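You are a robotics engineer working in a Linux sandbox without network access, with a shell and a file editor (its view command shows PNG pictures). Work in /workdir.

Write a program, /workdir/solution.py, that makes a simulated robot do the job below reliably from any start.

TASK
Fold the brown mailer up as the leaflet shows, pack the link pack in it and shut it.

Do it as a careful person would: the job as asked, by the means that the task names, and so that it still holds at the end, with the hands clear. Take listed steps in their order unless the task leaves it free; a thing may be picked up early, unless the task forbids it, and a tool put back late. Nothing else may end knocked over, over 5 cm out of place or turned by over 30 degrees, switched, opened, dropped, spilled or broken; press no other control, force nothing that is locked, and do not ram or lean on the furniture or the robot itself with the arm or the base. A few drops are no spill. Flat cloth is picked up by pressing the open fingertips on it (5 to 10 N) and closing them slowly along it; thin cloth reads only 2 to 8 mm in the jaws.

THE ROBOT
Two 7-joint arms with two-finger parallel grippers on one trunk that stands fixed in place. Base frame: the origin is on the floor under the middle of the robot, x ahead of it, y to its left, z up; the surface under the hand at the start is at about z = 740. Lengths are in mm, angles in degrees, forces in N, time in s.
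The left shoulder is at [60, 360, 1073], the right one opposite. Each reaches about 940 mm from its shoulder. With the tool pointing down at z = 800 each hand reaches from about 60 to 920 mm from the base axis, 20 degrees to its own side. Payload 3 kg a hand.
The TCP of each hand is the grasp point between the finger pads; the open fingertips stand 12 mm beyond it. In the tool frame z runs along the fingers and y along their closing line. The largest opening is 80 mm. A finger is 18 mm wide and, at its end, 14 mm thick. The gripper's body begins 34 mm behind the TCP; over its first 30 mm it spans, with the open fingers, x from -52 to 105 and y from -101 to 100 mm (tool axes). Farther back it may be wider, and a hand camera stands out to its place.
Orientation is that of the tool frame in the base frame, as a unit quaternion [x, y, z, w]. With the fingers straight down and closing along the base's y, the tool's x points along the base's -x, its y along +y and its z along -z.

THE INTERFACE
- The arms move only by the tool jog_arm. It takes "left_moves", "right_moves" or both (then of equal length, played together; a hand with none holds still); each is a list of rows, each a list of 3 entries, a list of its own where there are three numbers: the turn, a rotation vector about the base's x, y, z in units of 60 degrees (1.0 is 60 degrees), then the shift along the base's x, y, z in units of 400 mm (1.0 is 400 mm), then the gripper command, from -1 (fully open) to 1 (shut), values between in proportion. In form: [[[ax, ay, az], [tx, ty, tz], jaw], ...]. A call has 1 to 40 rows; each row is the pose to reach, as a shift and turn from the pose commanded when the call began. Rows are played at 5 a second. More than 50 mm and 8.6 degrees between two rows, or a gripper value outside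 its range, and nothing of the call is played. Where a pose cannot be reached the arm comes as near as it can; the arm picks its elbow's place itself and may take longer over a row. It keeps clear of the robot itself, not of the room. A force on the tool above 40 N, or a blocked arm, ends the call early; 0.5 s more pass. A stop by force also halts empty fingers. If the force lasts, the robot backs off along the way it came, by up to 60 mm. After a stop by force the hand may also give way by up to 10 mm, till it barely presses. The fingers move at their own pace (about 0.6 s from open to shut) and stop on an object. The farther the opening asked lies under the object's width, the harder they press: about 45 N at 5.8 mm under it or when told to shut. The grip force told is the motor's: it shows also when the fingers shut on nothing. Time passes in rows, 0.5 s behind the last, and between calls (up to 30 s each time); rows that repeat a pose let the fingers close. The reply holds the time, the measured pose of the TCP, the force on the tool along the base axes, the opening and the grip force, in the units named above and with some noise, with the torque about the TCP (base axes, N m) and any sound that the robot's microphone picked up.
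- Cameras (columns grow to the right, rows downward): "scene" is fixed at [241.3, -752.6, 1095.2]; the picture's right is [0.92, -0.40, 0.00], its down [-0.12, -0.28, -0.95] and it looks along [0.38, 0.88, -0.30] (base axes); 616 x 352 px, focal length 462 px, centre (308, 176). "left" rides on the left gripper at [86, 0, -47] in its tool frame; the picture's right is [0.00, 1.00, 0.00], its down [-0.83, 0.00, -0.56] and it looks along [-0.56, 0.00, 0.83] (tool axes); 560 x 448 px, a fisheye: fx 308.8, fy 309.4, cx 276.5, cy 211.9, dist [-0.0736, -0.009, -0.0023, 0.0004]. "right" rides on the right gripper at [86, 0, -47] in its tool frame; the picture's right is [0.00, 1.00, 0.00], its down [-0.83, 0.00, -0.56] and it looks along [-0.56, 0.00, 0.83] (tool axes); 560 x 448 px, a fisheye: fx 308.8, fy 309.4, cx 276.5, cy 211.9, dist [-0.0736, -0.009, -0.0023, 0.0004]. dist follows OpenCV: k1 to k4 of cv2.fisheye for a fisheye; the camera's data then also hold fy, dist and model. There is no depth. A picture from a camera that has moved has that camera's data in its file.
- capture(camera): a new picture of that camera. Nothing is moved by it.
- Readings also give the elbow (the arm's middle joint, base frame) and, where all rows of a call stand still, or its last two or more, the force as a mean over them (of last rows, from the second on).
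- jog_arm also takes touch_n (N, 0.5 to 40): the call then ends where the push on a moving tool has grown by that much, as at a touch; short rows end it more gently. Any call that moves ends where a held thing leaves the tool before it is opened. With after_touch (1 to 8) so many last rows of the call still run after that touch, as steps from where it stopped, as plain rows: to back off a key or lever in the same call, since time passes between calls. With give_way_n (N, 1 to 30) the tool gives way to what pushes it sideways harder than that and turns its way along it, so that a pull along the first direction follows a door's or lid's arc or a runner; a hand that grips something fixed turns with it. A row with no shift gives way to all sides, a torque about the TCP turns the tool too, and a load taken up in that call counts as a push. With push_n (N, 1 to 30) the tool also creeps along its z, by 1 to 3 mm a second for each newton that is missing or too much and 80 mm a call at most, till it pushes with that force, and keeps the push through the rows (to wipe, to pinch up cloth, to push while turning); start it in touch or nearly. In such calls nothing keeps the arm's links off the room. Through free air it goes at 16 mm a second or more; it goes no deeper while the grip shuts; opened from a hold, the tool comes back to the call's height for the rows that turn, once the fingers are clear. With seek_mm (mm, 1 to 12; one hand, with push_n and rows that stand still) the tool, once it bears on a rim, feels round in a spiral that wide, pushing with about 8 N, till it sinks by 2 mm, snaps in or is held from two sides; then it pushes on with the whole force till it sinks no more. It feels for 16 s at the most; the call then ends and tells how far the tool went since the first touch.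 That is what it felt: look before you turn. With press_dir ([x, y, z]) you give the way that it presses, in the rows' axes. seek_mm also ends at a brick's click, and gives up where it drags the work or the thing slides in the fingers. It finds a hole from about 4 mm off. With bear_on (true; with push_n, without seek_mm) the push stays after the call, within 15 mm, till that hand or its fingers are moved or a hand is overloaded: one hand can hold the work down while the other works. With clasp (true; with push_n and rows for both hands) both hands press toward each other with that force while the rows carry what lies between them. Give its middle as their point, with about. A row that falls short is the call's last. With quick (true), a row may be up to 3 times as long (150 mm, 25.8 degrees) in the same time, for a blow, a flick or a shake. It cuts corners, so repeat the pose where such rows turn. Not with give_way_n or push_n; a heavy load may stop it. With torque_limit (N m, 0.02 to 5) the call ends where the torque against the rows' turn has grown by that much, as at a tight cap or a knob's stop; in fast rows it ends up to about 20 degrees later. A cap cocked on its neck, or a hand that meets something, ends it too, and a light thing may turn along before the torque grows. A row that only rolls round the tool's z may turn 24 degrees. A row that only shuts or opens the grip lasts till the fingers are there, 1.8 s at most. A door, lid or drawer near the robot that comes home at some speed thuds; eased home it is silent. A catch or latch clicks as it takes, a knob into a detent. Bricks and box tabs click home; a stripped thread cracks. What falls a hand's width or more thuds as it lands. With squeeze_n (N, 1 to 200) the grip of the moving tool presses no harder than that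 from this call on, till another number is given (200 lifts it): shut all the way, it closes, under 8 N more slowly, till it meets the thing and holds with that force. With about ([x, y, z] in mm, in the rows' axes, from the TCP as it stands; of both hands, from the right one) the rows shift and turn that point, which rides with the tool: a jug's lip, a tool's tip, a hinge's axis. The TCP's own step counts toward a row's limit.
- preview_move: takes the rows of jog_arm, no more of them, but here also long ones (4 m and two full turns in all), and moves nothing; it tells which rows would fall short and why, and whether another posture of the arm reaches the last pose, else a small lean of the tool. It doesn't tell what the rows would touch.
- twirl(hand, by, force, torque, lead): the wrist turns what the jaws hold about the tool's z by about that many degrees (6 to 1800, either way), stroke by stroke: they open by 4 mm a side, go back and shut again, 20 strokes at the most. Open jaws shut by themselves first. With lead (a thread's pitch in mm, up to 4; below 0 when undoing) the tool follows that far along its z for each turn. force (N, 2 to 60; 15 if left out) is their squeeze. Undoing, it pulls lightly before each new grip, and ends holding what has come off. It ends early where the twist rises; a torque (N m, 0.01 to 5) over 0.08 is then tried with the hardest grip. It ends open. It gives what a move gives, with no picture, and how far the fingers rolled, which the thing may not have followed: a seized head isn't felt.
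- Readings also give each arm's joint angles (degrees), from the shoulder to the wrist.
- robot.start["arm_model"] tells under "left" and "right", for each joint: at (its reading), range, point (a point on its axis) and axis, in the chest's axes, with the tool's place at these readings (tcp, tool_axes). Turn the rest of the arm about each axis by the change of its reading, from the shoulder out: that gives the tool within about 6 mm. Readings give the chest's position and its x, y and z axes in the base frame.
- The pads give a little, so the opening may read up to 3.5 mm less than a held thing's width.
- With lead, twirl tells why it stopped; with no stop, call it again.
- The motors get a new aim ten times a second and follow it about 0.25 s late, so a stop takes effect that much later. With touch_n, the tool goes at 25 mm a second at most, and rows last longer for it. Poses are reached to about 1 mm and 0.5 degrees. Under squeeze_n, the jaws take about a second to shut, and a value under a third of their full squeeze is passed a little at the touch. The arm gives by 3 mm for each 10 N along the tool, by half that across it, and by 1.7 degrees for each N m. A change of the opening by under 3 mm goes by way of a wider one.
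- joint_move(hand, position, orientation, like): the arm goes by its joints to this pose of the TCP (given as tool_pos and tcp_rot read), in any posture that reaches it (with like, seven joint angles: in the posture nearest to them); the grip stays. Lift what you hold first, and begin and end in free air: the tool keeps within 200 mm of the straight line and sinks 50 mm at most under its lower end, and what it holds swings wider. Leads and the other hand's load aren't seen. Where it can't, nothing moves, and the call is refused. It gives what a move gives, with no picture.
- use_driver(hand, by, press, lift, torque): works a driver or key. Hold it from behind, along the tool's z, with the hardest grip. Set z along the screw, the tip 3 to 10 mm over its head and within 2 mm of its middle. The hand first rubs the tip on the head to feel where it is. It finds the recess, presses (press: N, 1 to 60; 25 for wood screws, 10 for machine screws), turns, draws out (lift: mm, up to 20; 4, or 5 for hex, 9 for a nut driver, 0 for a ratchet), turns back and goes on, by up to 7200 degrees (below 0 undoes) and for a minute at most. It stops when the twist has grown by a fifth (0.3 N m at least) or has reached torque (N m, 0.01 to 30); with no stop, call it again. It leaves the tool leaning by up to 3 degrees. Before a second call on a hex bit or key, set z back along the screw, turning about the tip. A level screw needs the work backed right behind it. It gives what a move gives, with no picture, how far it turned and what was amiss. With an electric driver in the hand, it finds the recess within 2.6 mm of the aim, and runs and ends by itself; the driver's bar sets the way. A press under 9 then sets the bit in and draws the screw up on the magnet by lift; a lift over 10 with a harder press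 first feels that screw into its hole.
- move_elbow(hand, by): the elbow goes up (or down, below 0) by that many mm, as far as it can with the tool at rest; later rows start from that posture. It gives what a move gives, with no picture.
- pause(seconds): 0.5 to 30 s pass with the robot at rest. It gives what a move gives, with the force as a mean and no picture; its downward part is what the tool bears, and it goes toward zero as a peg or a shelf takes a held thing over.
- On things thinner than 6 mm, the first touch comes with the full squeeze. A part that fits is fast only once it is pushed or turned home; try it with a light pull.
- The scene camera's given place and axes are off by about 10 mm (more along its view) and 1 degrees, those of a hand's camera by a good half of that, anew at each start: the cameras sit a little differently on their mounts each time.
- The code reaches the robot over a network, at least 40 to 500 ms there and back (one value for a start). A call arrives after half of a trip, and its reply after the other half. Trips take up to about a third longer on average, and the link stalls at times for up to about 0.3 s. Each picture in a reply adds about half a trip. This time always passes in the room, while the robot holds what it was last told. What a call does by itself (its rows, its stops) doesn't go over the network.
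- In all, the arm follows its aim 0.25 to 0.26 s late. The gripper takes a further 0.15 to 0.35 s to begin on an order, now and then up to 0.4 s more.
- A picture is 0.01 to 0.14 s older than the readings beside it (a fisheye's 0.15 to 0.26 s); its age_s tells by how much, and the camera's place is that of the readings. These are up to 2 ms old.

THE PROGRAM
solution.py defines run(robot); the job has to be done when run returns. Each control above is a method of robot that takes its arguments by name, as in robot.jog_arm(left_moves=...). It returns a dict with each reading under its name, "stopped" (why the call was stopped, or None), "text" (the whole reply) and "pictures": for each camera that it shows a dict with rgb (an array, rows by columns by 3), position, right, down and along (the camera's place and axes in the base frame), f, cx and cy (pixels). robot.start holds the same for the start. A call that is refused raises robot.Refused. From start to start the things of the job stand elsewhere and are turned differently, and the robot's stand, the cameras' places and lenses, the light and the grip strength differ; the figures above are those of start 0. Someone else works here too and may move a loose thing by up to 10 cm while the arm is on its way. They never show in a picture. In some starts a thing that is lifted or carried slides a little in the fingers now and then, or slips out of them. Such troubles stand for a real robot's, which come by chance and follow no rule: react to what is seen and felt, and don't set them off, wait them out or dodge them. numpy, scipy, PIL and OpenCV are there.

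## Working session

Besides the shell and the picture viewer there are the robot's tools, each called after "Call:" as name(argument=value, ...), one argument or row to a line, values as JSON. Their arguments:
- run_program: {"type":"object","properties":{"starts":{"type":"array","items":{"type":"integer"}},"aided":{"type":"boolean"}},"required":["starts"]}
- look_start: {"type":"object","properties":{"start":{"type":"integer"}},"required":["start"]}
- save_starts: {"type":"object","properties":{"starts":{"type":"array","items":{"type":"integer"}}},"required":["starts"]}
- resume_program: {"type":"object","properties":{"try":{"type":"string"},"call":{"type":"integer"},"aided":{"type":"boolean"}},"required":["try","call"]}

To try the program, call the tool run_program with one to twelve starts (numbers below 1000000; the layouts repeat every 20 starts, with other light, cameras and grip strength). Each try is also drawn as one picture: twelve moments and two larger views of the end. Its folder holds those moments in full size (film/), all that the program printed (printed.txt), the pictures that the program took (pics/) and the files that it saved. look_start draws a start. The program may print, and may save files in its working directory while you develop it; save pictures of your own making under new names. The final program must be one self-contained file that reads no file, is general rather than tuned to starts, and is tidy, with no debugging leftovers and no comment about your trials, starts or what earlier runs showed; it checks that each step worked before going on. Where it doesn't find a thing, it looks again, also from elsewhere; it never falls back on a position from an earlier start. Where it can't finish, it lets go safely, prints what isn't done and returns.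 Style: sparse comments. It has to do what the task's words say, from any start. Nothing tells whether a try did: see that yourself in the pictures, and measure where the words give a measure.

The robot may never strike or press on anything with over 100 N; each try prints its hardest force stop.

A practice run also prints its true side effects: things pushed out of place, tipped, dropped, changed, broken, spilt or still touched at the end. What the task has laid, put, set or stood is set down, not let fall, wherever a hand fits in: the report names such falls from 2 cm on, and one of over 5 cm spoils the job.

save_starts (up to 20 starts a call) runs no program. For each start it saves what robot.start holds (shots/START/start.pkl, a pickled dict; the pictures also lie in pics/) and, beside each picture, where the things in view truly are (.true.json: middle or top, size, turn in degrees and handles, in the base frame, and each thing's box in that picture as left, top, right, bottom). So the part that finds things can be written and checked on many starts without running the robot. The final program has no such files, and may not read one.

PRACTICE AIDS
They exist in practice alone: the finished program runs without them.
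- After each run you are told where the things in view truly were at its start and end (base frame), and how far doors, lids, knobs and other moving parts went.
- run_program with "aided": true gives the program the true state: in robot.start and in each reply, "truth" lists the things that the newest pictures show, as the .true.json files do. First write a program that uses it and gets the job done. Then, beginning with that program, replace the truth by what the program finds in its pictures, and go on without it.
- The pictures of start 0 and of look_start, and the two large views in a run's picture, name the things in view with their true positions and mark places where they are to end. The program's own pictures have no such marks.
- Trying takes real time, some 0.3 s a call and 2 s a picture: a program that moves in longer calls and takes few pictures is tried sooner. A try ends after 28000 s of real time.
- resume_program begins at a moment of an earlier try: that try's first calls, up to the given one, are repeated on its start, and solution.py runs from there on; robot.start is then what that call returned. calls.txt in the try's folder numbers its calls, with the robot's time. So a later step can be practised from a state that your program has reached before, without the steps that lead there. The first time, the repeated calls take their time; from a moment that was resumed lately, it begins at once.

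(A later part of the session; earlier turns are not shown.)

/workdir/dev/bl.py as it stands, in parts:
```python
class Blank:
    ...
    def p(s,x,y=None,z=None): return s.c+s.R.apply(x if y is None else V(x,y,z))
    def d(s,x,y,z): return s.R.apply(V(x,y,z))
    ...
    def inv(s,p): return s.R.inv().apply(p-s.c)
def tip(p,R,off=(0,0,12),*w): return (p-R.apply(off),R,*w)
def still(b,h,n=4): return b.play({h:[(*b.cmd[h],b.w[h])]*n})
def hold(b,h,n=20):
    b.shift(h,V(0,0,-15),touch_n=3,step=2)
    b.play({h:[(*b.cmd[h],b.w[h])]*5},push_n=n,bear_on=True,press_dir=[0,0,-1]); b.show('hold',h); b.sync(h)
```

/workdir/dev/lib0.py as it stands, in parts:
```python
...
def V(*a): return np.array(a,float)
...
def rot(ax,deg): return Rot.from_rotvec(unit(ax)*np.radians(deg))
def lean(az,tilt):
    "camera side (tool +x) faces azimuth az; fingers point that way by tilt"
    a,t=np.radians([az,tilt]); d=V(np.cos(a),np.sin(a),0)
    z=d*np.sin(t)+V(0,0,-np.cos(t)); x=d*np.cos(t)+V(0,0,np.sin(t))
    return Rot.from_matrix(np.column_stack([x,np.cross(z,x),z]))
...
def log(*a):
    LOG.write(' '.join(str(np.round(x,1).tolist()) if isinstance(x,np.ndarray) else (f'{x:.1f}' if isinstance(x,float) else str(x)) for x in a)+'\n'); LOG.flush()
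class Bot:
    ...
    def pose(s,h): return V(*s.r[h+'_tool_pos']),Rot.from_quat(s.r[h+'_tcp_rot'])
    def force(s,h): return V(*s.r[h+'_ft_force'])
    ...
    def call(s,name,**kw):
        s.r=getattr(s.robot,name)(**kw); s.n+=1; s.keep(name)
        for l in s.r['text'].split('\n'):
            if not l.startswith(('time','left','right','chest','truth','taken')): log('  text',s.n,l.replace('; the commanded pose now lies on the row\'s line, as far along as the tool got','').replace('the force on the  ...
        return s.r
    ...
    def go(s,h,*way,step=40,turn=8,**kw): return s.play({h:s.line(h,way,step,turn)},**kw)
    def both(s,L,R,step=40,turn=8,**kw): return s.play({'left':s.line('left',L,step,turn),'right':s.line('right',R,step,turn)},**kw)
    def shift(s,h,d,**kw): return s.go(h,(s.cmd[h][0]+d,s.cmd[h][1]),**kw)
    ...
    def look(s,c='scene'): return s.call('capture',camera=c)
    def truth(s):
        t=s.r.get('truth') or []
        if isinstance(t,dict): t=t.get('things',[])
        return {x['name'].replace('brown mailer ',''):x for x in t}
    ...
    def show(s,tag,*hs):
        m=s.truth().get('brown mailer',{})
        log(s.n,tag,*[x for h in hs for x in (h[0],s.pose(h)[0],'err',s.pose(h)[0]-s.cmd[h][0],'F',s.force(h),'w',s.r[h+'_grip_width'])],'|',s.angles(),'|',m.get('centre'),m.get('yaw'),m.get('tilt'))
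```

Call:
run_program(
  starts=[19],
  aided=true,
)

```text
start 19: the program ran to its end; ended at 71 s after 30 calls; force stops 0; side effects: mailer right side is still touched; mailer right roll is still touched; picture: runs/006_start19/film.png
truly, at the start (base frame, mm): brown mailer middle [479.0, 0.0, 741.0], turned 94.0 degrees; link pack middle [473.0, 294.0, 755.0], turned -28.0 degrees; brown mailer inside top [475.0, 0.0, 743.0], turned 94.0 degrees; brown mailer left front ear middle [560.0, -97.0, 741.0], turned to -0.0 degrees (shut 90.0, open 0.0); brown mailer left outer wall middle [487.0, -107.0, 741.0], turned to -0.0 degrees (shut 90.0, open 0.0); brown mailer left wall top middle [489.0, -135.0, 741.0], turned to -0.0 degrees (shut 90.0, open 0.0); brown mailer left inner wall middle [490.0, -161.0, 741.0], turned to 0.0 degrees (shut 90.0, open 0.0); brown mailer front wall middle [554.0, 5.0, 741.0], turned to 0.0 degrees (shut 90.0, open 0.0); brown mailer left back ear middle [412.0, -107.0, 741.0], turned to 0.0 degrees (shut 90.0, open 0.0); brown mailer back wall middle [404.0, -5.0, 741.0], turned to -0.0 degrees (shut 90.0, open 0.0); brown mailer left lid wing middle [335.0, -99.0, 741.0], turned to 0.0 degrees (shut 90.0, open 0.0); brown mailer right inner wall middle [468.0, 161.0, 741.0], turned to 0.0 degrees (shut 90.0, open 0.0); brown mailer right front ear middle [547.0, 107.0, 741.0], turned to -0.0 degrees (shut 90.0, open 0.0); brown mailer right outer wall middle [472.0, 107.0, 741.0], turned to -0.0 degrees (shut 90.0, open 0.0); brown mailer lid middle [330.0, -10.0, 741.0], turned to -0.0 degrees (shut 90.0, open 0.0); leaflet middle [816.0, -56.0, 873.0], turned -99.0 degrees
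truly, at the end (base frame, mm): brown mailer middle [472.0, -3.0, 742.0], turned 91.0 degrees; link pack middle [473.0, 294.0, 755.0], turned -28.0 degrees; brown mailer inside top [468.0, -3.0, 743.0], turned 91.0 degrees; brown mailer right wall top middle [471.0, 132.0, 741.0], turned to 0.8 degrees (shut 90.0, open 0.0); brown mailer right outer wall middle [471.0, 105.0, 741.0], turned to -0.1 degrees (shut 90.0, open 0.0); brown mailer right inner wall middle [470.0, 158.0, 742.0], turned to -0.0 degrees (shut 90.0, open 0.0); brown mailer front wall middle [547.0, -2.0, 742.0], turned to 0.7 degrees (shut 90.0, open 0.0); brown mailer right back ear middle [397.0, 98.0, 742.0], turned to 1.0 degrees (shut 90.0, open 0.0); brown mailer right front ear middle [545.0, 100.0, 742.0], turned to 1.0 degrees (shut 90.0, open 0.0); brown mailer left front ear middle [547.0, -104.0, 742.0], turned to -0.1 degrees (shut 90.0, open 0.0); brown mailer back wall middle [396.0, -4.0, 742.0], turned to 0.1 degrees (shut 90.0, open 0.0); brown mailer right lid wing middle [320.0, 85.0, 742.0], turned to 0.8 degrees (shut 90.0, open 0.0); brown mailer left outer wall middle [473.0, -110.0, 742.0], turned to -0.0 degrees (shut 90.0, open 0.0); brown mailer left wall top middle [473.0, -138.0, 742.0], turned to 0.0 degrees (shut 90.0, open 0.0); brown mailer left inner wall middle [473.0, -164.0, 742.0], turned to 0.0 degrees (shut 90.0, open 0.0); brown mailer lid middle [322.0, -4.0, 742.0], turned to -0.1 degrees (shut 90.0, open 0.0)
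truly, parts that move: brown mailer left front ear turns from 90 (shut) to 0 (open) degrees: -0 at the start, -0.1 to -0 on the way, -0.1 at the end; brown mailer left outer wall turns from 90 (shut) to 0 (open) degrees: -0 at the start, -0 to -0 on the way, -0 at the end; brown mailer left wall top turns from 90 (shut) to 0 (open) degrees: -0 at the start, -0 to -0 on the way, 0 at the end; brown mailer left inner wall turns from 90 (shut) to 0 (open) degrees: 0 at the start, 0 to 0 on the way, 0 at the end; brown mailer front wall turns from 90 (shut) to 0 (open) degrees: 0 at the start, 0 to 5.2 on the way, 0.7 at the end; brown mailer left back ear turns from 90 (shut) to 0 (open) degrees: 0 at the start, 0 to 0 on the way, 0 at the end; brown mailer back wall turns from 90 (shut) to 0 (open) degrees: -0 at the start, -0 to 0.1 on the way, 0.1 at the end; brown mailer left lid wing turns from 90 (shut) to 0 (open) degrees: 0 at the start, 0 to 0 on the way, 0 at the end
```

```bash
cd /workdir; ./lg
```

```text
  text 3 stopped in row 6 (left hand): touch
4 hold l [469.8, 128.7, 757.5] err [0.0, -0.1, -0.7] F [-4.8, 1.9, 20.8] w 70.0 | rwt=1 | [480.0, 0.0, 742.0] 94.0 0
  text 6 stopped in row 7 (right hand): touch
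6 table r [594.3, -23.1, 752.4] err [0.0, 0.0, 0.0] F [0.3, 0.7, 0.3] w 0.0 l [469.9, 128.7, 757.6] err [0.1, 0.0, 0.1] F [-4.6, -0.2, 20.3] w 70.0 | rwt=1 | [480.0, 0.0, 742.0] 94.0 0
8 up r [595.4, -22.9, 752.7] err [1.1, 0.2, -0.5] F [0.4, 0.1, 0.5] w 0.0 | rwt=1 | [480.0, 0.0, 742.0] 94.0 0
  text 9 stopped in row 8 (right hand): touch
10 edge r [589.3, -22.7, 752.4] err [0.0, 0.0, 0.0] F [1.0, 0.7, 0.6] w 0.0 l [470.0, 128.6, 757.5] err [0.2, -0.1, 0.0] F [-3.7, 0.6, 20.5] w 70.0 | rwt=1 | [479.0, 0.0, 742.0] 94.0 0
[-30.3, -108.4, 12.4]
12 lift 0 r [589.2, -22.8, 752.6] err [0.9, -0.0, 0.2] F [2.2, 0.0, 0.3] w 0.0 | rwt=1 | [479.0, 0.0, 742.0] 94.0 0
14 lift 4 r [589.2, -22.8, 755.4] err [1.0, -0.0, -0.3] F [3.1, -0.4, -1.2] w 0.0 | rbe=1 row=1 rwt=1 | [479.0, 0.0, 743.0] 94.0 1
16 lift 8 r [588.6, -23.5, 759.2] err [0.8, -0.7, 0.1] F [3.7, 0.7, -1.2] w 0.0 | fw=1 rbe=2 rfe=1 row=2 rwt=2 | [479.0, 0.0, 746.0] 94.0 3
18 lift 15 r [588.3, -23.4, 765.0] err [1.6, -0.5, 0.2] F [3.3, 0.1, -0.7] w 0.0 | fw=2 rbe=2 rfe=2 row=2 rwt=3 | [478.0, 0.0, 750.0] 93.0 5
20 lift 25 r [586.0, -24.6, 772.7] err [2.2, -1.5, 0.0] F [6.9, -1.1, -0.5] w 0.0 | fw=3 rbe=3 rfe=2 row=3 rwt=5 | [477.0, 0.0, 755.0] 93.0 7
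22 lift 35 r [583.1, -25.4, 780.7] err [3.5, -2.0, 0.8] F [7.3, -2.3, -0.4] w 0.0 | fw=4 rbe=3 rfe=2 row=4 rwt=7 | [474.0, 0.0, 762.0] 92.0 10
24 lift 45 r [578.8, -26.6, 787.6] err [4.5, -2.8, 1.3] F [9.3, -3.2, 0.3] w 0.0 | fw=5 rbe=5 rfe=4 row=6 rwt=7 | [471.0, 0.0, 766.0] 90.0 13
26 rel r [599.0, -22.2, 786.7] err [-0.2, -0.2, 0.4] F [0.2, -0.1, 0.7] w 0.0 | rbe=1 rfe=1 | [471.0, -3.0, 742.0] 90.0 0
27 wait l [469.9, 128.4, 757.8] err [0.1, -0.3, 0.3] F [-3.7, -0.1, 20.5] w 70.3 | rbe=1 rfe=1 | [471.0, -3.0, 742.0] 90.0 0
28 wait l [469.9, 128.4, 757.8] err [0.1, -0.3, 0.3] F [-4.2, -0.6, 19.6] w 70.3 | rbe=1 rfe=1 | [471.0, -3.0, 742.0] 90.0 0
29 wait l [470.1, 128.4, 757.8] err [0.3, -0.3, 0.3] F [-3.3, 0.2, 20.3] w 70.4 | rbe=1 rfe=1 | [472.0, -3.0, 742.0] 91.0 0
```

```bash
cd /workdir; cat > dev/e3.py <<'E'
def run(robot):
    b=Bot(robot); B=Blank(b)
    b.both([(V(520,250,950),lean(270,0),0)],[(V(520,-200,950),lean(90,0),50)])
    R=B.lean(270,42)
    b.go('right',tip(B.p(35,35,60),R,(-9,0,12),30),tip(B.p(35,35,10),R,(-9,0,12),30))
    hold(b,'right')
    R=B.lean(90,0); h='left'
    b.go(h,tip(B.p(-35,-115,60),R),tip(B.p(-35,-115,5),R))
    b.shift(h,V(0,0,-10),touch_n=2,step=1); b.show('table',h)
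    b.shift(h,V(0,0,0.8))
    b.shift(h,B.d(0,12,0),touch_n=3,step=1); still(b,h);b.show('edge',h); log(B.inv(b.pose(h)[0]))
    p0=b.cmd[h][0]+B.d(0,1,0)
    for a in (0,4,8,15,25,35,45,55):
        t=np.radians(a)
        b.go(h,(p0+B.d(0,48*(1-np.cos(t)),48*np.sin(t)),R),step=2); still(b,h,8); b.show(f'lift {a}',h)
    b.shift(h,B.d(0,-30,0),step=4); b.show('rel',h)
    for t in (1,5,20):
        b.call('pause',seconds=t); b.show('wait')
    R=B.lean(90,42)
    b.go(h,tip(B.p(-35,-125,30),R,(9,0,12)))
    b.go(h,tip(B.p(-35,-125,15),R,(9,0,12)))
    for a in (70,90,110,130,150,170):
        def at(a,r=36):
            t=np.radians(a); return tip(B.p(-35,-51.5-r*np.cos(t)-1.5*np.sin(t),max(15,1.5+r*np.sin(t)-1.5*np.cos(t))),R,(9,0,12))
        b.go(h,*[at(x) for x in range(10,a+1,10)],step=10); still(b,h,8); b.show(f'push {a}',h)
        b.go(h,*[at(x) for x in range(a,9,-10)],step=20); b.show('rel')
        for t in (2,10):
            b.call('pause',seconds=t); b.show('wait')
    b.look('left')
    for t in (30,30):
        b.call('pause',seconds=t); b.show('wait')
E
./mk lib0 bl e3
```

```text
(no output)
```

Call:
run_program(
  starts=[5],
  aided=true,
)

```text
start 5: the program ran to its end; ended at 271 s after 64 calls; force stops 0; side effects: mailer is still touched; mailer front is still touched; picture: runs/007_start5/film.png
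truly, at the start (base frame, mm): brown mailer middle [530.0, -34.0, 741.0], turned -170.0 degrees; link pack middle [593.0, 280.0, 755.0], turned -172.0 degrees; brown mailer inside top [531.0, -38.0, 743.0], turned -170.0 degrees; brown mailer left front ear middle [617.0, 57.0, 741.0], turned to -0.0 degrees (shut 90.0, open 0.0); brown mailer front wall middle [517.0, 40.0, 741.0], turned to 0.0 degrees (shut 90.0, open 0.0); brown mailer right lid wing middle [469.0, -198.0, 741.0], turned to 0.0 degrees (shut 90.0, open 0.0); brown mailer lid middle [557.0, -181.0, 741.0], turned to -0.0 degrees (shut 90.0, open 0.0); brown mailer tuck flap middle [569.0, -250.0, 741.0], turned to -0.0 degrees (shut 90.0, open 0.0); brown mailer back wall middle [543.0, -108.0, 741.0], turned to -0.0 degrees (shut 90.0, open 0.0); brown mailer right back ear middle [443.0, -125.0, 741.0], turned to 0.0 degrees (shut 90.0, open 0.0); brown mailer left lid wing middle [644.0, -166.0, 741.0], turned to 0.0 degrees (shut 90.0, open 0.0); brown mailer right front ear middle [416.0, 21.0, 741.0], turned to -0.0 degrees (shut 90.0, open 0.0); brown mailer right outer wall middle [424.0, -53.0, 741.0], turned to -0.0 degrees (shut 90.0, open 0.0); brown mailer left back ear middle [644.0, -89.0, 741.0], turned to 0.0 degrees (shut 90.0, open 0.0); brown mailer right wall top middle [397.0, -58.0, 741.0], turned to -0.0 degrees (shut 90.0, open 0.0); brown mailer left outer wall middle [636.0, -15.0, 741.0], turned to -0.0 degrees (shut 90.0, open 0.0)
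truly, at the end (base frame, mm): brown mailer middle [531.0, -34.0, 741.0], turned -170.0 degrees; brown mailer inside top [532.0, -38.0, 743.0], turned -170.0 degrees; brown mailer front wall middle [518.0, 40.0, 742.0], turned to -0.0 degrees (shut 90.0, open 0.0); brown mailer back wall middle [545.0, -108.0, 741.0], turned to 0.1 degrees (shut 90.0, open 0.0); brown mailer left front ear middle [619.0, 57.0, 742.0], turned to 0.0 degrees (shut 90.0, open 0.0); brown mailer right back ear middle [444.0, -125.0, 742.0], turned to 0.1 degrees (shut 90.0, open 0.0); brown mailer right outer wall middle [425.0, -53.0, 742.0], turned to 0.1 degrees (shut 90.0, open 0.0); brown mailer right wall top middle [399.0, -57.0, 742.0], turned to -0.0 degrees (shut 90.0, open 0.0); brown mailer lid middle [558.0, -181.0, 742.0], turned to -0.0 degrees (shut 90.0, open 0.0); brown mailer left outer wall middle [637.0, -15.0, 742.0], turned to 0.0 degrees (shut 90.0, open 0.0); brown mailer right lid wing middle [470.0, -198.0, 742.0], turned to 0.0 degrees (shut 90.0, open 0.0); brown mailer right front ear middle [418.0, 21.0, 742.0], turned to 0.0 degrees (shut 90.0, open 0.0); brown mailer right inner wall middle [372.0, -62.0, 742.0], turned to -0.0 degrees (shut 90.0, open 0.0); brown mailer left back ear middle [645.0, -89.0, 742.0], turned to 0.0 degrees (shut 90.0, open 0.0); brown mailer left wall top middle [664.0, -10.0, 742.0], turned to -0.0 degrees (shut 90.0, open 0.0); brown mailer left inner wall middle [690.0, -5.0, 742.0], turned to -0.0 degrees (shut 90.0, open 0.0)
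truly, parts that move: brown mailer left front ear turns from 90 (shut) to 0 (open) degrees: -0 at the start, -0 to -0 on the way, 0 at the end; brown mailer front wall turns from 90 (shut) to 0 (open) degrees: 0 at the start, 0 to 1.9 on the way, -0 at the end; brown mailer right lid wing turns from 90 (shut) to 0 (open) degrees: 0 at the start, 0 to 0 on the way, 0 at the end; brown mailer lid turns from 90 (shut) to 0 (open) degrees: -0 at the start, -0 to -0 on the way, -0 at the end; brown mailer tuck flap turns from 90 (shut) to 0 (open) degrees: -0 at the start, -0 to -0 on the way, -0 at the end; brown mailer back wall turns from 90 (shut) to 0 (open) degrees: -0 at the start, -0 to 0.1 on the way, 0.1 at the end; brown mailer right back ear turns from 90 (shut) to 0 (open) degrees: 0 at the start, 0 to 0.1 on the way, 0.1 at the end; brown mailer left lid wing turns from 90 (shut) to 0 (open) degrees: 0 at the start, 0 to 0 on the way, -0 at the end
```

```bash
cd /workdir; ./lg
```

```text
  text 3 stopped in row 5 (right hand): touch
4 hold r [502.0, -75.7, 757.7] err [0.1, 0.0, -0.4] F [-4.3, -1.0, 20.7] w 29.9 |  | [530.0, -34.0, 741.0] -170.0 0
  text 6 stopped in row 7 (left hand): touch
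6 table l [544.1, 85.5, 752.5] err [0.0, 0.0, 0.0] F [-0.2, 0.1, 0.8] w 0.0 |  | [530.0, -34.0, 741.0] -170.0 0
  text 8 stopped in row 9 (left hand): touch
9 edge l [544.9, 79.1, 753.2] err [0.1, 0.1, 0.0] F [0.3, 0.0, -0.2] w 0.0 |  | [530.0, -34.0, 741.0] -170.0 0
[-34.3, -108.8, 13.2]
11 lift 0 l [545.0, 79.0, 753.2] err [0.0, 1.0, 0.0] F [0.1, 2.2, 0.5] w 0.0 |  | [530.0, -34.0, 741.0] -170.0 0
13 lift 4 l [545.2, 78.7, 755.3] err [0.2, 0.8, -1.2] F [-0.6, 3.0, -0.2] w 0.0 | fw=2 | [530.0, -34.0, 741.0] -170.0 0
15 lift 8 l [545.1, 77.6, 759.0] err [0.0, 0.0, -0.9] F [0.0, 0.1, 0.8] w 0.0 | fw=1 | [530.0, -34.0, 741.0] -170.0 0
17 lift 15 l [544.5, 76.8, 765.3] err [-0.8, 0.4, -0.3] F [0.5, 0.3, -0.7] w 0.0 | fw=1 | [530.0, -34.0, 741.0] -170.0 0
19 lift 25 l [546.3, 72.9, 773.3] err [0.5, -0.7, -0.2] F [0.3, -0.3, -0.4] w 0.0 | fw=1 | [530.0, -34.0, 741.0] -170.0 0
21 lift 35 l [547.0, 69.6, 779.8] err [0.5, 0.1, -0.9] F [-0.5, 0.4, 0.2] w 0.0 | fw=1 | [530.0, -34.0, 741.0] -170.0 0
23 lift 45 l [547.7, 64.4, 786.7] err [0.3, 0.2, -0.4] F [0.3, 0.3, 0.1] w 0.0 | fw=1 | [530.0, -34.0, 741.0] -170.0 0
25 lift 55 l [548.8, 57.3, 791.9] err [0.3, -0.6, -0.6] F [-0.7, -0.7, -0.3] w 0.0 | fw=1 | [530.0, -34.0, 741.0] -170.0 0
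26 rel l [544.2, 88.4, 792.3] err [0.9, 1.0, -0.2] F [0.2, 0.4, 0.0] w 0.0 | fw=1 | [530.0, -34.0, 741.0] -170.0 0
27 wait | fw=1 | [531.0, -34.0, 741.0] -170.0 0
28 wait | fw=1 | [531.0, -34.0, 741.0] -170.0 0
29 wait | fw=1 | [531.0, -34.0, 741.0] -170.0 0
33 push 70 l [551.1, 50.3, 776.3] err [0.5, -0.5, -1.4] F [-0.3, 0.1, -0.4] w 0.0 |  | [531.0, -34.0, 741.0] -170.0 0
34 rel |  | [531.0, -34.0, 741.0] -170.0 0
35 wait |  | [531.0, -34.0, 741.0] -170.0 0
36 wait |  | [531.0, -34.0, 741.0] -170.0 0
38 push 90 l [553.3, 39.2, 779.0] err [0.6, 0.4, -1.4] F [0.2, 0.4, -0.7] w 0.0 |  | [531.0, -34.0, 741.0] -170.0 0
39 rel |  | [531.0, -34.0, 741.0] -170.0 0
40 wait |  | [531.0, -34.0, 741.0] -170.0 0
41 wait |  | [531.0, -34.0, 741.0] -170.0 0
43 push 110 l [555.4, 26.2, 778.0] err [0.5, -0.4, -0.7] F [-0.7, 0.1, 0.0] w 0.0 |  | [531.0, -34.0, 741.0] -170.0 0
44 rel |  | [531.0, -34.0, 741.0] -170.0 0
45 wait |  | [531.0, -34.0, 741.0] -170.0 0
46 wait |  | [531.0, -34.0, 741.0] -170.0 0
48 push 130 l [558.0, 15.4, 772.0] err [1.2, -0.2, -0.9] F [0.2, -0.5, 0.1] w 0.0 |  | [531.0, -34.0, 741.0] -170.0 0
49 rel |  | [531.0, -34.0, 741.0] -170.0 0
50 wait |  | [531.0, -34.0, 741.0] -170.0 0
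51 wait |  | [531.0, -34.0, 741.0] -170.0 0
53 push 150 l [559.0, 7.5, 763.4] err [0.7, 0.2, -0.3] F [0.8, 0.4, -0.1] w 0.0 |  | [531.0, -34.0, 741.0] -170.0 0
54 rel |  | [531.0, -34.0, 741.0] -170.0 0
55 wait |  | [531.0, -34.0, 741.0] -170.0 0
56 wait |  | [531.0, -34.0, 741.0] -170.0 0
58 push 170 l [560.1, 3.2, 757.9] err [1.0, 0.6, 0.0] F [1.3, 0.9, 2.7] w 0.0 |  | [531.0, -34.0, 741.0] -170.0 0
59 rel |  | [531.0, -34.0, 741.0] -170.0 0
60 wait |  | [531.0, -34.0, 741.0] -170.0 0
61 wait |  | [531.0, -34.0, 741.0] -170.0 0
63 wait |  | [531.0, -34.0, 741.0] -170.0 0
64 wait |  | [531.0, -34.0, 741.0] -170.0 0
```

```bash
cd /workdir; python3 - <<'E'
s=open('dev/e3.py').read()
s=s.replace("b.shift(h,V(0,0,0.8))","b.shift(h,V(0,0,0.3))").replace("B.d(0,1,0)","B.d(0,3,0)")
s=s.replace("""    for a in (0,4,8,15,25,35,45,55):
        t=np.radians(a)
        b.go(h,(p0+B.d(0,48*(1-np.cos(t)),48*np.sin(t)),R),step=2); still(b,h,8); b.show(f'lift {a}',h)
""","""    def arc(a):
        t=np.radians(a); return (p0+B.d(0,48*(1-np.cos(t)),48*np.sin(t)),R)
    for A in ([0,0,0],[3,6,9,12,15],[20,25,30],[35,40,45],[50,55]):
        b.go(h,*map(arc,A)); b.show(f'lift {A[-1]}',h)
    if b.truth()['front wall']['now']<20: return
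""")
open('dev/e3.py','w').write(s)
E
./mk lib0 bl e3
```

```text
(no output)
```

Call:
run_program(
  starts=[5],
  aided=true,
)

```text
start 5: the program ran to its end; ended at 24 s after 14 calls; force stops 0; side effects: mailer is still touched; picture: runs/008_start5/film.png
truly, at the start (base frame, mm): brown mailer middle [530.0, -34.0, 741.0], turned -170.0 degrees; link pack middle [593.0, 280.0, 755.0], turned -172.0 degrees; brown mailer inside top [531.0, -38.0, 743.0], turned -170.0 degrees; brown mailer left front ear middle [617.0, 57.0, 741.0], turned to -0.0 degrees (shut 90.0, open 0.0); brown mailer front wall middle [517.0, 40.0, 741.0], turned to 0.0 degrees (shut 90.0, open 0.0); brown mailer right lid wing middle [469.0, -198.0, 741.0], turned to 0.0 degrees (shut 90.0, open 0.0); brown mailer lid middle [557.0, -181.0, 741.0], turned to -0.0 degrees (shut 90.0, open 0.0); brown mailer tuck flap middle [569.0, -250.0, 741.0], turned to -0.0 degrees (shut 90.0, open 0.0); brown mailer back wall middle [543.0, -108.0, 741.0], turned to -0.0 degrees (shut 90.0, open 0.0); brown mailer right back ear middle [443.0, -125.0, 741.0], turned to 0.0 degrees (shut 90.0, open 0.0); brown mailer left lid wing middle [644.0, -166.0, 741.0], turned to 0.0 degrees (shut 90.0, open 0.0); brown mailer right front ear middle [416.0, 21.0, 741.0], turned to -0.0 degrees (shut 90.0, open 0.0); brown mailer right outer wall middle [424.0, -53.0, 741.0], turned to -0.0 degrees (shut 90.0, open 0.0); brown mailer left back ear middle [644.0, -89.0, 741.0], turned to 0.0 degrees (shut 90.0, open 0.0); brown mailer right wall top middle [397.0, -58.0, 741.0], turned to -0.0 degrees (shut 90.0, open 0.0); brown mailer left outer wall middle [636.0, -15.0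, 741.0], turned to -0.0 degrees (shut 90.0, open 0.0)
truly, at the end (base frame, mm): brown mailer middle [530.0, -34.0, 741.0], turned -170.0 degrees; link pack middle [593.0, 280.0, 755.0], turned -172.0 degrees; brown mailer inside top [531.0, -38.0, 743.0], turned -170.0 degrees; brown mailer back wall middle [544.0, -108.0, 742.0], turned to 0.1 degrees (shut 90.0, open 0.0); brown mailer front wall middle [517.0, 40.0, 742.0], turned to -0.0 degrees (shut 90.0, open 0.0); brown mailer right back ear middle [443.0, -125.0, 742.0], turned to 0.1 degrees (shut 90.0, open 0.0); brown mailer right outer wall middle [425.0, -53.0, 742.0], turned to 0.1 degrees (shut 90.0, open 0.0); brown mailer left front ear middle [618.0, 57.0, 742.0], turned to -0.0 degrees (shut 90.0, open 0.0); brown mailer right wall top middle [398.0, -58.0, 742.0], turned to -0.0 degrees (shut 90.0, open 0.0); brown mailer lid middle [557.0, -181.0, 742.0], turned to -0.0 degrees (shut 90.0, open 0.0); brown mailer left outer wall middle [636.0, -15.0, 742.0], turned to 0.0 degrees (shut 90.0, open 0.0); brown mailer right lid wing middle [469.0, -198.0, 742.0], turned to -0.0 degrees (shut 90.0, open 0.0); brown mailer right front ear middle [417.0, 21.0, 742.0], turned to 0.0 degrees (shut 90.0, open 0.0); brown mailer right inner wall middle [371.0, -62.0, 742.0], turned to -0.0 degrees (shut 90.0, open 0.0); brown mailer left wall top middle [663.0, -10.0, 742.0], turned to -0.0 degrees (shut 90.0, open 0.0); brown mailer left back ear middle [644.0, -89.0, 742.0], turned to 0.0 degrees (shut 90.0, open 0.0)
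truly, parts that move: brown mailer left front ear turns from 90 (shut) to 0 (open) degrees: -0 at the start, -0 to -0 on the way, -0 at the end; brown mailer front wall turns from 90 (shut) to 0 (open) degrees: 0 at the start, 0 to 0 on the way, -0 at the end; brown mailer right lid wing turns from 90 (shut) to 0 (open) degrees: 0 at the start, 0 to 0 on the way, -0 at the end; brown mailer lid turns from 90 (shut) to 0 (open) degrees: -0 at the start, -0 to -0 on the way, -0 at the end; brown mailer tuck flap turns from 90 (shut) to 0 (open) degrees: -0 at the start, -0 to -0 on the way, -0 at the end; brown mailer back wall turns from 90 (shut) to 0 (open) degrees: -0 at the start, -0 to 0.1 on the way, 0.1 at the end; brown mailer right back ear turns from 90 (shut) to 0 (open) degrees: 0 at the start, 0 to 0.1 on the way, 0.1 at the end; brown mailer left lid wing turns from 90 (shut) to 0 (open) degrees: 0 at the start, 0 to 0 on the way, -0 at the end
```

```bash
cd /workdir; ./lg | sed 's/| \[53.*//'
```

```text
  text 3 stopped in row 6 (right hand): touch
4 hold r [502.0, -75.7, 757.7] err [0.0, 0.0, -0.4] F [-4.0, -1.0, 20.3] w 30.1 |  
  text 6 stopped in row 6 (left hand): touch
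6 table l [543.9, 85.3, 752.3] err [0.0, 0.0, 0.0] F [-0.2, -1.2, 1.7] w 0.0 |  
  text 8 stopped in row 9 (left hand): touch
9 edge l [545.1, 78.9, 753.1] err [0.1, 0.1, 0.0] F [0.8, -0.7, -0.4] w 0.0 |  
[-34.5, -108.6, 13.1]
10 lift 0 l [545.6, 78.9, 752.3] err [0.1, 3.1, -0.8] F [-1.8, 7.0, 0.0] w 0.0 |  
11 lift 15 l [545.8, 74.4, 765.1] err [-0.0, 0.2, -0.4] F [0.6, 0.1, 0.0] w 0.0 |  
12 lift 30 l [546.9, 70.7, 777.0] err [0.3, 1.2, -0.1] F [0.2, 0.0, 0.5] w 0.0 |  
13 lift 45 l [547.9, 62.4, 786.4] err [-0.1, 0.4, -0.6] F [0.2, 0.8, -0.1] w 0.0 |  
14 lift 55 l [548.5, 56.2, 791.8] err [-0.6, 0.5, -0.6] F [-0.2, 1.3, 0.7] w 0.0 |  
```

```bash
cd /workdir; cat > dev/e4.py <<'E'
def run(robot):
    b=Bot(robot); B=Blank(b)
    b.both([(V(520,250,950),lean(270,0),0)],[(V(520,-200,950),lean(90,0),50)])
    R=B.lean(270,42)
    b.go('right',tip(B.p(35,35,60),R,(-9,0,12),30),tip(B.p(35,35,10),R,(-9,0,12),30))
    hold(b,'right'); h='left'
    for name,R,off,w in [('vert',B.lean(90,0),(9,0,12),0),('over',B.lean(90,-10),(9,0,12),0),('corner',rot([0,0,1],30)*B.lean(90,-10),(9,-14,12),0),('outer',B.lean(180,0),(0,-14,12),0)]:
        log(name)
        b.go(h,tip(B.p(-35,-125,60),R,off,w),tip(B.p(-35,-110,5),R,off))
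        b.shift(h,V(0,0,-10),touch_n=2,step=1); b.show('table',h)
        b.shift(h,B.d(0,25,0),touch_n=4,step=1); log(B.inv(b.pose(h)[0]))
        p0=b.cmd[h][0]+B.d(0,4,0)
        for a in (0,1,2,3,4,6,8,11,15):
            t=np.radians(a)
            b.go(h,*[(p0+B.d(0,48*(1-np.cos(t)),48*np.sin(t)),R)]*3); log(a,B.inv(b.pose(h)[0]),B.R.inv().apply(b.force(h)),b.truth()['front wall']['now'],b.truth()['brown mailer']['centre'])
            if a==2: b.look(h)
        b.shift(h,B.d(0,-25,0)); b.show('rel')
E
./mk lib0 bl e4
```

```text
(no output)
```

Call:
run_program(
  starts=[5],
  aided=true,
)

```text
start 5: the program ran to its end; ended at 81 s after 60 calls; force stops 0; side effects: mailer is still touched; picture: runs/009_start5/film.png
truly, at the start (base frame, mm): brown mailer middle [530.0, -34.0, 741.0], turned -170.0 degrees; link pack middle [593.0, 280.0, 755.0], turned -172.0 degrees; brown mailer inside top [531.0, -38.0, 743.0], turned -170.0 degrees; brown mailer left front ear middle [617.0, 57.0, 741.0], turned to -0.0 degrees (shut 90.0, open 0.0); brown mailer front wall middle [517.0, 40.0, 741.0], turned to 0.0 degrees (shut 90.0, open 0.0); brown mailer right lid wing middle [469.0, -198.0, 741.0], turned to 0.0 degrees (shut 90.0, open 0.0); brown mailer lid middle [557.0, -181.0, 741.0], turned to -0.0 degrees (shut 90.0, open 0.0); brown mailer tuck flap middle [569.0, -250.0, 741.0], turned to -0.0 degrees (shut 90.0, open 0.0); brown mailer back wall middle [543.0, -108.0, 741.0], turned to -0.0 degrees (shut 90.0, open 0.0); brown mailer right back ear middle [443.0, -125.0, 741.0], turned to 0.0 degrees (shut 90.0, open 0.0); brown mailer left lid wing middle [644.0, -166.0, 741.0], turned to 0.0 degrees (shut 90.0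, open 0.0); brown mailer right front ear middle [416.0, 21.0, 741.0], turned to -0.0 degrees (shut 90.0, open 0.0); brown mailer right outer wall middle [424.0, -53.0, 741.0], turned to -0.0 degrees (shut 90.0, open 0.0); brown mailer left back ear middle [644.0, -89.0, 741.0], turned to 0.0 degrees (shut 90.0, open 0.0); brown mailer right wall top middle [397.0, -58.0, 741.0], turned to -0.0 degrees (shut 90.0, open 0.0); brown mailer left outer wall middle [636.0, -15.0, 741.0], turned to -0.0 degrees (shut 90.0, open 0.0)
truly, at the end (base frame, mm): brown mailer middle [531.0, -34.0, 741.0], turned -170.0 degrees; link pack middle [593.0, 280.0, 755.0], turned -172.0 degrees; brown mailer inside top [531.0, -38.0, 743.0], turned -170.0 degrees; brown mailer back wall middle [544.0, -108.0, 741.0], turned to 0.0 degrees (shut 90.0, open 0.0); brown mailer right back ear middle [443.0, -125.0, 742.0], turned to 0.1 degrees (shut 90.0, open 0.0); brown mailer right outer wall middle [425.0, -53.0, 742.0], turned to 0.1 degrees (shut 90.0, open 0.0); brown mailer right wall top middle [398.0, -58.0, 742.0], turned to -0.0 degrees (shut 90.0, open 0.0); brown mailer front wall middle [517.0, 40.0, 742.0], turned to -0.0 degrees (shut 90.0, open 0.0); brown mailer lid middle [557.0, -181.0, 742.0], turned to -0.0 degrees (shut 90.0, open 0.0); brown mailer right lid wing middle [470.0, -198.0, 741.0], turned to 0.0 degrees (shut 90.0, open 0.0); brown mailer right front ear middle [417.0, 21.0, 742.0], turned to 0.0 degrees (shut 90.0, open 0.0); brown mailer right inner wall middle [372.0, -62.0, 742.0], turned to -0.0 degrees (shut 90.0, open 0.0); brown mailer left back ear middle [644.0, -88.0, 742.0], turned to 0.0 degrees (shut 90.0, open 0.0); brown mailer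 left outer wall middle [636.0, -15.0, 742.0], turned to 0.0 degrees (shut 90.0, open 0.0); brown mailer left front ear middle [618.0, 57.0, 742.0], turned to -0.0 degrees (shut 90.0, open 0.0); brown mailer left lid wing middle [645.0, -166.0, 742.0], turned to -0.0 degrees (shut 90.0, open 0.0)
truly, parts that move: brown mailer left front ear turns from 90 (shut) to 0 (open) degrees: -0 at the start, -0 to -0 on the way, -0 at the end; brown mailer front wall turns from 90 (shut) to 0 (open) degrees: 0 at the start, 0 to 0 on the way, -0 at the end; brown mailer right lid wing turns from 90 (shut) to 0 (open) degrees: 0 at the start, 0 to 0 on the way, 0 at the end; brown mailer lid turns from 90 (shut) to 0 (open) degrees: -0 at the start, -0 to -0 on the way, -0 at the end; brown mailer tuck flap turns from 90 (shut) to 0 (open) degrees: -0 at the start, -0 to -0 on the way, -0 at the end; brown mailer back wall turns from 90 (shut) to 0 (open) degrees: -0 at the start, -0 to -0 on the way, 0 at the end; brown mailer right back ear turns from 90 (shut) to 0 (open) degrees: 0 at the start, 0 to 0.1 on the way, 0.1 at the end; brown mailer left lid wing turns from 90 (shut) to 0 (open) degrees: 0 at the start, 0 to 0 on the way, -0 at the end
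```

```bash
cd /workdir; ./lg | sed 's/| \[53.*//; s/\[53.*//'
```

```text
  text 3 stopped in row 5 (right hand): touch
4 hold r [502.2, -75.8, 757.8] err [0.1, 0.0, -0.4] F [-4.8, -1.5, 21.2] w 30.1 |  
vert
  text 6 stopped in row 7 (left hand): touch
6 table l [543.1, 89.7, 752.3] err [0.0, 0.0, 0.0] F [-0.6, -0.4, 1.5] w 0.0 |  
  text 7 stopped in row 8 (left hand): touch
[-34.4, -112.5, 12.0]
0 [-35.0, -108.7, 12.4] [-0.1, -0.1, 0.1] -0.0 
1 [-34.7, -108.6, 12.8] [1.1, 0.1, 0.4] -0.0 
2 [-34.2, -108.9, 14.0] [0.0, -0.5, -0.3] -0.0 
3 [-34.2, -109.0, 14.0] [0.0, 0.2, -0.2] -0.0 
4 [-34.3, -108.9, 15.3] [0.9, 0.9, 0.3] -0.0 
6 [-34.6, -108.3, 16.5] [-0.1, 0.1, -0.9] -0.0 
8 [-34.4, -108.5, 17.8] [1.0, 0.2, 0.3] -0.0 
11 [-34.8, -107.8, 20.9] [0.5, 0.3, 0.0] -0.0 
15 [-34.4, -107.7, 24.2] [0.8, 0.8, 0.1] -0.0 
18 rel |  
over
  text 20 stopped in row 6 (left hand): touch
20 table l [544.1, 87.2, 754.1] err [0.0, 0.0, 0.0] F [0.2, 0.1, 0.1] w 0.0 |  
  text 21 stopped in row 4 (left hand): touch
[-34.9, -115.1, 13.8]
0 [-35.5, -111.9, 13.9] [-0.1, -0.5, 1.6] -0.0 
1 [-35.2, -112.0, 14.1] [0.1, -0.4, 0.4] -0.0 
2 [-35.6, -111.5, 14.9] [0.5, 0.9, -0.1] -0.0 
3 [-35.4, -111.5, 16.2] [0.2, -0.3, -0.1] -0.0 
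4 [-35.5, -111.6, 16.2] [-0.4, 0.4, -0.1] -0.0 
6 [-35.7, -111.1, 18.7] [-0.5, -0.3, -0.9] -0.0 
8 [-35.3, -111.5, 20.9] [0.2, -0.0, 0.1] -0.0 
11 [-35.5, -111.3, 23.1] [-0.2, 0.0, 0.3] -0.0 
15 [-35.0, -110.6, 25.9] [-1.1, 0.1, 0.9] -0.0 
32 rel |  
corner
34 table l [528.7, 93.5, 802.8] err [-1.6, 16.9, 54.4] F [0.4, -0.3, -1.3] w 0.0 |  
[-20.8, -125.8, 62.8]
0 [-20.8, -125.8, 62.8] [0.8, -0.3, 0.0] -0.0 
1 [-20.0, -126.0, 63.9] [0.7, 0.2, -0.1] -0.0 
2 [-20.4, -126.9, 64.1] [1.2, -0.3, 0.4] -0.0 
3 [-20.2, -127.0, 65.2] [0.2, 0.5, 0.5] -0.0 
4 [-20.7, -126.6, 66.4] [0.4, 0.0, -0.2] -0.0 
6 [-20.0, -126.6, 67.8] [-0.5, -0.3, -0.1] -0.0 
8 [-20.2, -126.5, 69.6] [-0.1, -0.8, -1.2] -0.0 
11 [-19.2, -125.9, 71.8] [-0.1, -0.5, 0.3] -0.0 
15 [-19.8, -125.3, 75.0] [0.0, 0.2, -0.2] -0.0 
46 rel |  
outer
48 table l [525.4, 119.6, 812.7] err [-22.4, 53.0, 65.7] F [0.4, -0.9, 0.9] w 0.0 |  
[-22.0, -146.4, 73.0]
0 [-22.6, -143.2, 72.4] [0.2, 0.2, 0.9] -0.0 
1 [-22.5, -143.2, 72.4] [-0.4, 0.2, 0.2] -0.0 
2 [-22.3, -143.2, 73.6] [0.3, 0.7, -0.5] -0.0 
3 [-22.8, -142.5, 75.1] [-1.0, -0.2, -0.6] -0.0 
4 [-22.3, -142.8, 75.3] [-0.3, 0.4, 0.7] -0.0 
6 [-22.2, -142.8, 77.4] [-0.2, -0.7, -0.3] -0.0 
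8 [-22.2, -142.7, 78.6] [0.0, -1.1, -0.6] -0.0 
11 [-22.5, -142.5, 81.8] [0.1, -0.7, -0.2] -0.0 
15 [-22.9, -141.9, 85.2] [-1.1, -0.2, 0.1] -0.0 
60 rel |  
```

```bash
cd /workdir; cat > dev/e4.py <<'E'
def run(robot):
    b=Bot(robot); B=Blank(b)
    b.both([(V(520,250,950),lean(270,0),0)],[(V(520,-200,950),lean(90,0),50)])
    R=B.lean(270,42)
    b.go('right',tip(B.p(35,40,60),R,(-9,0,12),30),tip(B.p(35,40,10),R,(-9,0,12),30))
    hold(b,'right'); h='left'
    for name,R,off,w in [('vert',B.lean(90,0),(9,0,12.3),0),('over',B.lean(90,-8),(9,0,12.3),0),('under',B.lean(90,4),(9,0,12.3),0),('pad',B.lean(0,0),(0,-30,12.3),60)]:
        log(name)
        x=-45 if name!='pad' else -60
        if name=='pad':
            b.go(h,tip(B.p(x,-145,60),b.cmd[h][1],(9,0,12),w))
            R=B.R*rot([1,0,0],0)*rot([0,1,0],0)*lean(0,35); off=(-9,-R.inv().apply(B.d(0,1,0))[1]*30,12.3)
        b.go(h,tip(B.p(x,-115,40),R,off,w),tip(B.p(x,-103,5),R,off))
        b.shift(h,V(0,0,-10),touch_n=2,step=1); b.show('table',h)
        p0=b.cmd[h][0]+B.d(0,-99.5-B.inv(b.cmd[h][0]+R.apply(off))[1]+4,0)
        for a in (0,1,2,3,4,6,8,11,15):
            t=np.radians(a)
            b.go(h,*[(p0+B.d(0,48*(1-np.cos(t)),48*np.sin(t)),R)]*3); log(a,B.inv(b.pose(h)[0]+b.pose(h)[1].apply(off)),B.R.inv().apply(b.force(h)),b.truth()['front wall']['now'],b.truth()['brown mailer']['centre'])
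            if a==2: b.look(h)
        b.shift(h,B.d(0,-25,0)); b.show('rel')
E
./mk lib0 bl e4
```

```text
(no output)
```

Call:
run_program(
  starts=[5],
  aided=true,
)

```text
start 5: the program ran to its end; ended at 72 s after 57 calls; force stops 0; side effects: mailer is still touched; picture: runs/010_start5/film.png
truly, at the start (base frame, mm): brown mailer middle [530.0, -34.0, 741.0], turned -170.0 degrees; link pack middle [593.0, 280.0, 755.0], turned -172.0 degrees; brown mailer inside top [531.0, -38.0, 743.0], turned -170.0 degrees; brown mailer left front ear middle [617.0, 57.0, 741.0], turned to -0.0 degrees (shut 90.0, open 0.0); brown mailer front wall middle [517.0, 40.0, 741.0], turned to 0.0 degrees (shut 90.0, open 0.0); brown mailer right lid wing middle [469.0, -198.0, 741.0], turned to 0.0 degrees (shut 90.0, open 0.0); brown mailer lid middle [557.0, -181.0, 741.0], turned to -0.0 degrees (shut 90.0, open 0.0); brown mailer tuck flap middle [569.0, -250.0, 741.0], turned to -0.0 degrees (shut 90.0, open 0.0); brown mailer back wall middle [543.0, -108.0, 741.0], turned to -0.0 degrees (shut 90.0, open 0.0); brown mailer right back ear middle [443.0, -125.0, 741.0], turned to 0.0 degrees (shut 90.0, open 0.0); brown mailer left lid wing middle [644.0, -166.0, 741.0], turned to 0.0 degrees (shut 90.0, open 0.0); brown mailer right front ear middle [416.0, 21.0, 741.0], turned to -0.0 degrees (shut 90.0, open 0.0); brown mailer right outer wall middle [424.0, -53.0, 741.0], turned to -0.0 degrees (shut 90.0, open 0.0); brown mailer left back ear middle [644.0, -89.0, 741.0], turned to 0.0 degrees (shut 90.0, open 0.0); brown mailer right wall top middle [397.0, -58.0, 741.0], turned to -0.0 degrees (shut 90.0, open 0.0); brown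 mailer left outer wall middle [636.0, -15.0, 741.0], turned to -0.0 degrees (shut 90.0, open 0.0)
truly, at the end (base frame, mm): brown mailer middle [532.0, -35.0, 741.0], turned -171.0 degrees; link pack middle [593.0, 280.0, 755.0], turned -172.0 degrees; brown mailer inside top [532.0, -39.0, 743.0], turned -171.0 degrees; brown mailer back wall middle [544.0, -110.0, 742.0], turned to 0.5 degrees (shut 90.0, open 0.0); brown mailer left front ear middle [620.0, 55.0, 742.0], turned to 0.0 degrees (shut 90.0, open 0.0); brown mailer front wall middle [519.0, 39.0, 742.0], turned to 0.7 degrees (shut 90.0, open 0.0); brown mailer right back ear middle [443.0, -125.0, 742.0], turned to 0.1 degrees (shut 90.0, open 0.0); brown mailer right outer wall middle [426.0, -53.0, 742.0], turned to 0.3 degrees (shut 90.0, open 0.0); brown mailer left outer wall middle [638.0, -18.0, 742.0], turned to 0.1 degrees (shut 90.0, open 0.0); brown mailer right wall top middle [399.0, -57.0, 742.0], turned to -0.0 degrees (shut 90.0, open 0.0); brown mailer lid middle [556.0, -183.0, 742.0], turned to 0.1 degrees (shut 90.0, open 0.0); brown mailer right lid wing middle [468.0, -198.0, 742.0], turned to -0.0 degrees (shut 90.0, open 0.0); brown mailer left wall top middle [665.0, -13.0, 742.0], turned to -0.0 degrees (shut 90.0, open 0.0); brown mailer right inner wall middle [373.0, -61.0, 742.0], turned to -0.0 degrees (shut 90.0, open 0.0); brown mailer right front ear middle [419.0, 21.0, 742.0], turned to 0.0 degrees (shut 90.0, open 0.0); brown mailer left back ear middle [644.0, -92.0, 742.0], turned to 0.0 degrees (shut 90.0, open 0.0)
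truly, parts that move: brown mailer left front ear turns from 90 (shut) to 0 (open) degrees: -0 at the start, -0 to -0 on the way, 0 at the end; brown mailer front wall turns from 90 (shut) to 0 (open) degrees: 0 at the start, 0 to 7 on the way, 0.7 at the end; brown mailer right lid wing turns from 90 (shut) to 0 (open) degrees: 0 at the start, 0 to 0 on the way, -0 at the end; brown mailer lid turns from 90 (shut) to 0 (open) degrees: -0 at the start, -0 to 0.2 on the way, 0.1 at the end; brown mailer tuck flap turns from 90 (shut) to 0 (open) degrees: -0 at the start, -0 to -0 on the way, -0 at the end; brown mailer back wall turns from 90 (shut) to 0 (open) degrees: -0 at the start, -0 to 1.5 on the way, 0.5 at the end; brown mailer right back ear turns from 90 (shut) to 0 (open) degrees: 0 at the start, 0 to 0.1 on the way, 0.1 at the end; brown mailer left lid wing turns from 90 (shut) to 0 (open) degrees: 0 at the start, 0 to 0 on the way, -0 at the end
```

```bash
cd /workdir; ./lg | sed 's/| \[53.*//; s/\[53[0-9.]*, -34.*//'; ./mont - 'pics/*' 2 1 : '(130,220,430,448)'
```

```text
  text 3 stopped in row 6 (right hand): touch
4 hold r [503.2, -80.4, 757.7] err [0.0, 0.1, -0.4] F [-4.3, -1.0, 20.3] w 30.1 |  
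vert
  text 6 stopped in row 7 (left hand): touch
6 table l [554.6, 83.6, 752.8] err [0.0, 0.0, 0.0] F [0.1, 0.8, 0.2] w 0.0 |  
0 [-44.5, -99.4, 0.2] [-0.2, -6.7, 0.8] -0.0 
1 [-44.7, -99.3, 0.3] [-0.2, -6.5, -0.1] 0.1 
2 [-44.7, -99.2, 0.3] [-0.7, -5.9, -0.7] 0.1 
3 [-44.7, -99.0, 1.7] [-1.5, -6.5, -0.1] 1.3 
4 [-44.8, -99.0, 1.7] [-2.1, -6.2, 0.0] 1.3 
6 [-45.0, -98.7, 3.6] [-1.5, -6.4, -1.4] 3.6 
8 [-45.1, -98.9, 4.7] [-1.2, -6.7, -0.6] 4.9 
11 [-45.2, -98.2, 6.9] [-0.9, -6.2, -1.4] 6.0 
15 [-45.1, -97.9, 10.3] [0.1, -7.0, -1.3] 7.0 
17 rel |  
over
  text 19 stopped in row 7 (left hand): touch
19 table l [554.3, 82.4, 753.4] err [0.0, 0.0, 0.0] F [0.6, -0.5, 0.4] w 0.0 |  
0 [-44.4, -98.5, -0.1] [2.6, -6.7, 3.0] 0.0 [531.0, -35.0, 741.0]
1 [-44.7, -98.3, 0.1] [1.3, -6.3, 0.6] 0.3 [531.0, -35.0, 741.0]
2 [-44.8, -98.1, 0.1] [0.7, -5.6, -0.3] 0.3 [531.0, -35.0, 741.0]
3 [-44.7, -98.0, 1.6] [-0.8, -4.5, -0.3] 2.0 [531.0, -35.0, 741.0]
4 [-44.7, -97.9, 1.9] [-0.6, -4.7, -0.9] 2.3 [531.0, -35.0, 742.0]
6 [-44.8, -97.9, 3.8] [-1.6, -3.8, -1.4] 4.4 [531.0, -35.0, 742.0]
8 [-45.0, -97.7, 5.2] [1.3, -5.0, -0.6] 5.4 [531.0, -35.0, 742.0]
11 [-45.1, -97.4, 7.8] [0.1, -4.7, -1.4] 6.5 [531.0, -35.0, 742.0]
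15 [-45.2, -97.1, 11.0] [-0.0, -4.1, -1.5] 6.9 [531.0, -35.0, 743.0]
30 rel |  
under
  text 32 stopped in row 6 (left hand): touch
32 table l [554.4, 85.6, 753.1] err [0.0, 0.0, 0.0] F [-0.5, -0.2, 0.6] w 0.0 |  
0 [-45.7, -97.4, 1.3] [2.3, -4.4, 1.5] 0.1 [531.0, -35.0, 741.0]
1 [-45.8, -97.3, 1.4] [1.0, -5.8, -0.1] 0.2 [531.0, -35.0, 741.0]
2 [-45.9, -97.2, 1.5] [0.7, -4.6, -1.3] 0.2 [532.0, -35.0, 741.0]
3 [-46.0, -97.2, 2.8] [-1.2, -4.1, -0.4] 1.9 [532.0, -35.0, 741.0]
4 [-45.7, -97.2, 4.1] [-1.1, -3.7, -0.4] 3.2 [532.0, -35.0, 741.0]
6 [-45.7, -97.0, 5.7] [-0.8, -2.6, -0.6] 4.1 [532.0, -35.0, 741.0]
8 [-45.0, -94.8, 8.1] [-0.2, -0.9, 0.3] 0.8 [532.0, -35.0, 741.0]
11 [-45.6, -94.4, 10.7] [0.1, -0.0, -1.0] 0.8 [532.0, -35.0, 741.0]
15 [-45.2, -94.4, 13.9] [-0.9, 0.3, 0.6] 0.8 [532.0, -35.0, 741.0]
43 rel |  
pad
  text 46 stopped in row 3 (left hand): touch
46 table l [576.6, 47.8, 758.3] err [0.0, 0.0, 0.0] F [-1.3, 0.2, 1.0] w 60.1 |  
0 [-61.2, -97.3, 2.7] [1.4, -2.9, 0.6] 0.8 [532.0, -35.0, 741.0]
1 [-61.1, -97.3, 3.3] [-0.9, -3.0, -0.1] 0.8 [532.0, -35.0, 741.0]
2 [-61.2, -95.5, 4.3] [-0.0, -0.2, -0.4] 0.7 [532.0, -35.0, 741.0]
3 [-61.0, -95.7, 4.6] [-0.4, 0.1, 0.5] 0.7 [532.0, -35.0, 741.0]
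4 [-60.7, -95.8, 6.0] [0.2, -0.7, -0.7] 0.7 [532.0, -35.0, 741.0]
6 [-60.5, -95.9, 7.1] [-0.6, 0.4, 0.2] 0.7 [532.0, -35.0, 741.0]
8 [-61.0, -95.4, 9.2] [0.3, 0.4, -1.0] 0.7 [532.0, -35.0, 741.0]
11 [-60.7, -95.5, 12.0] [-0.4, -0.7, 0.9] 0.7 [532.0, -35.0, 741.0]
15 [-61.0, -95.1, 16.1] [0.2, 0.5, -0.7] 0.7 [532.0, -35.0, 741.0]
57 rel |  
/workdir/runs/010_start5 4
```

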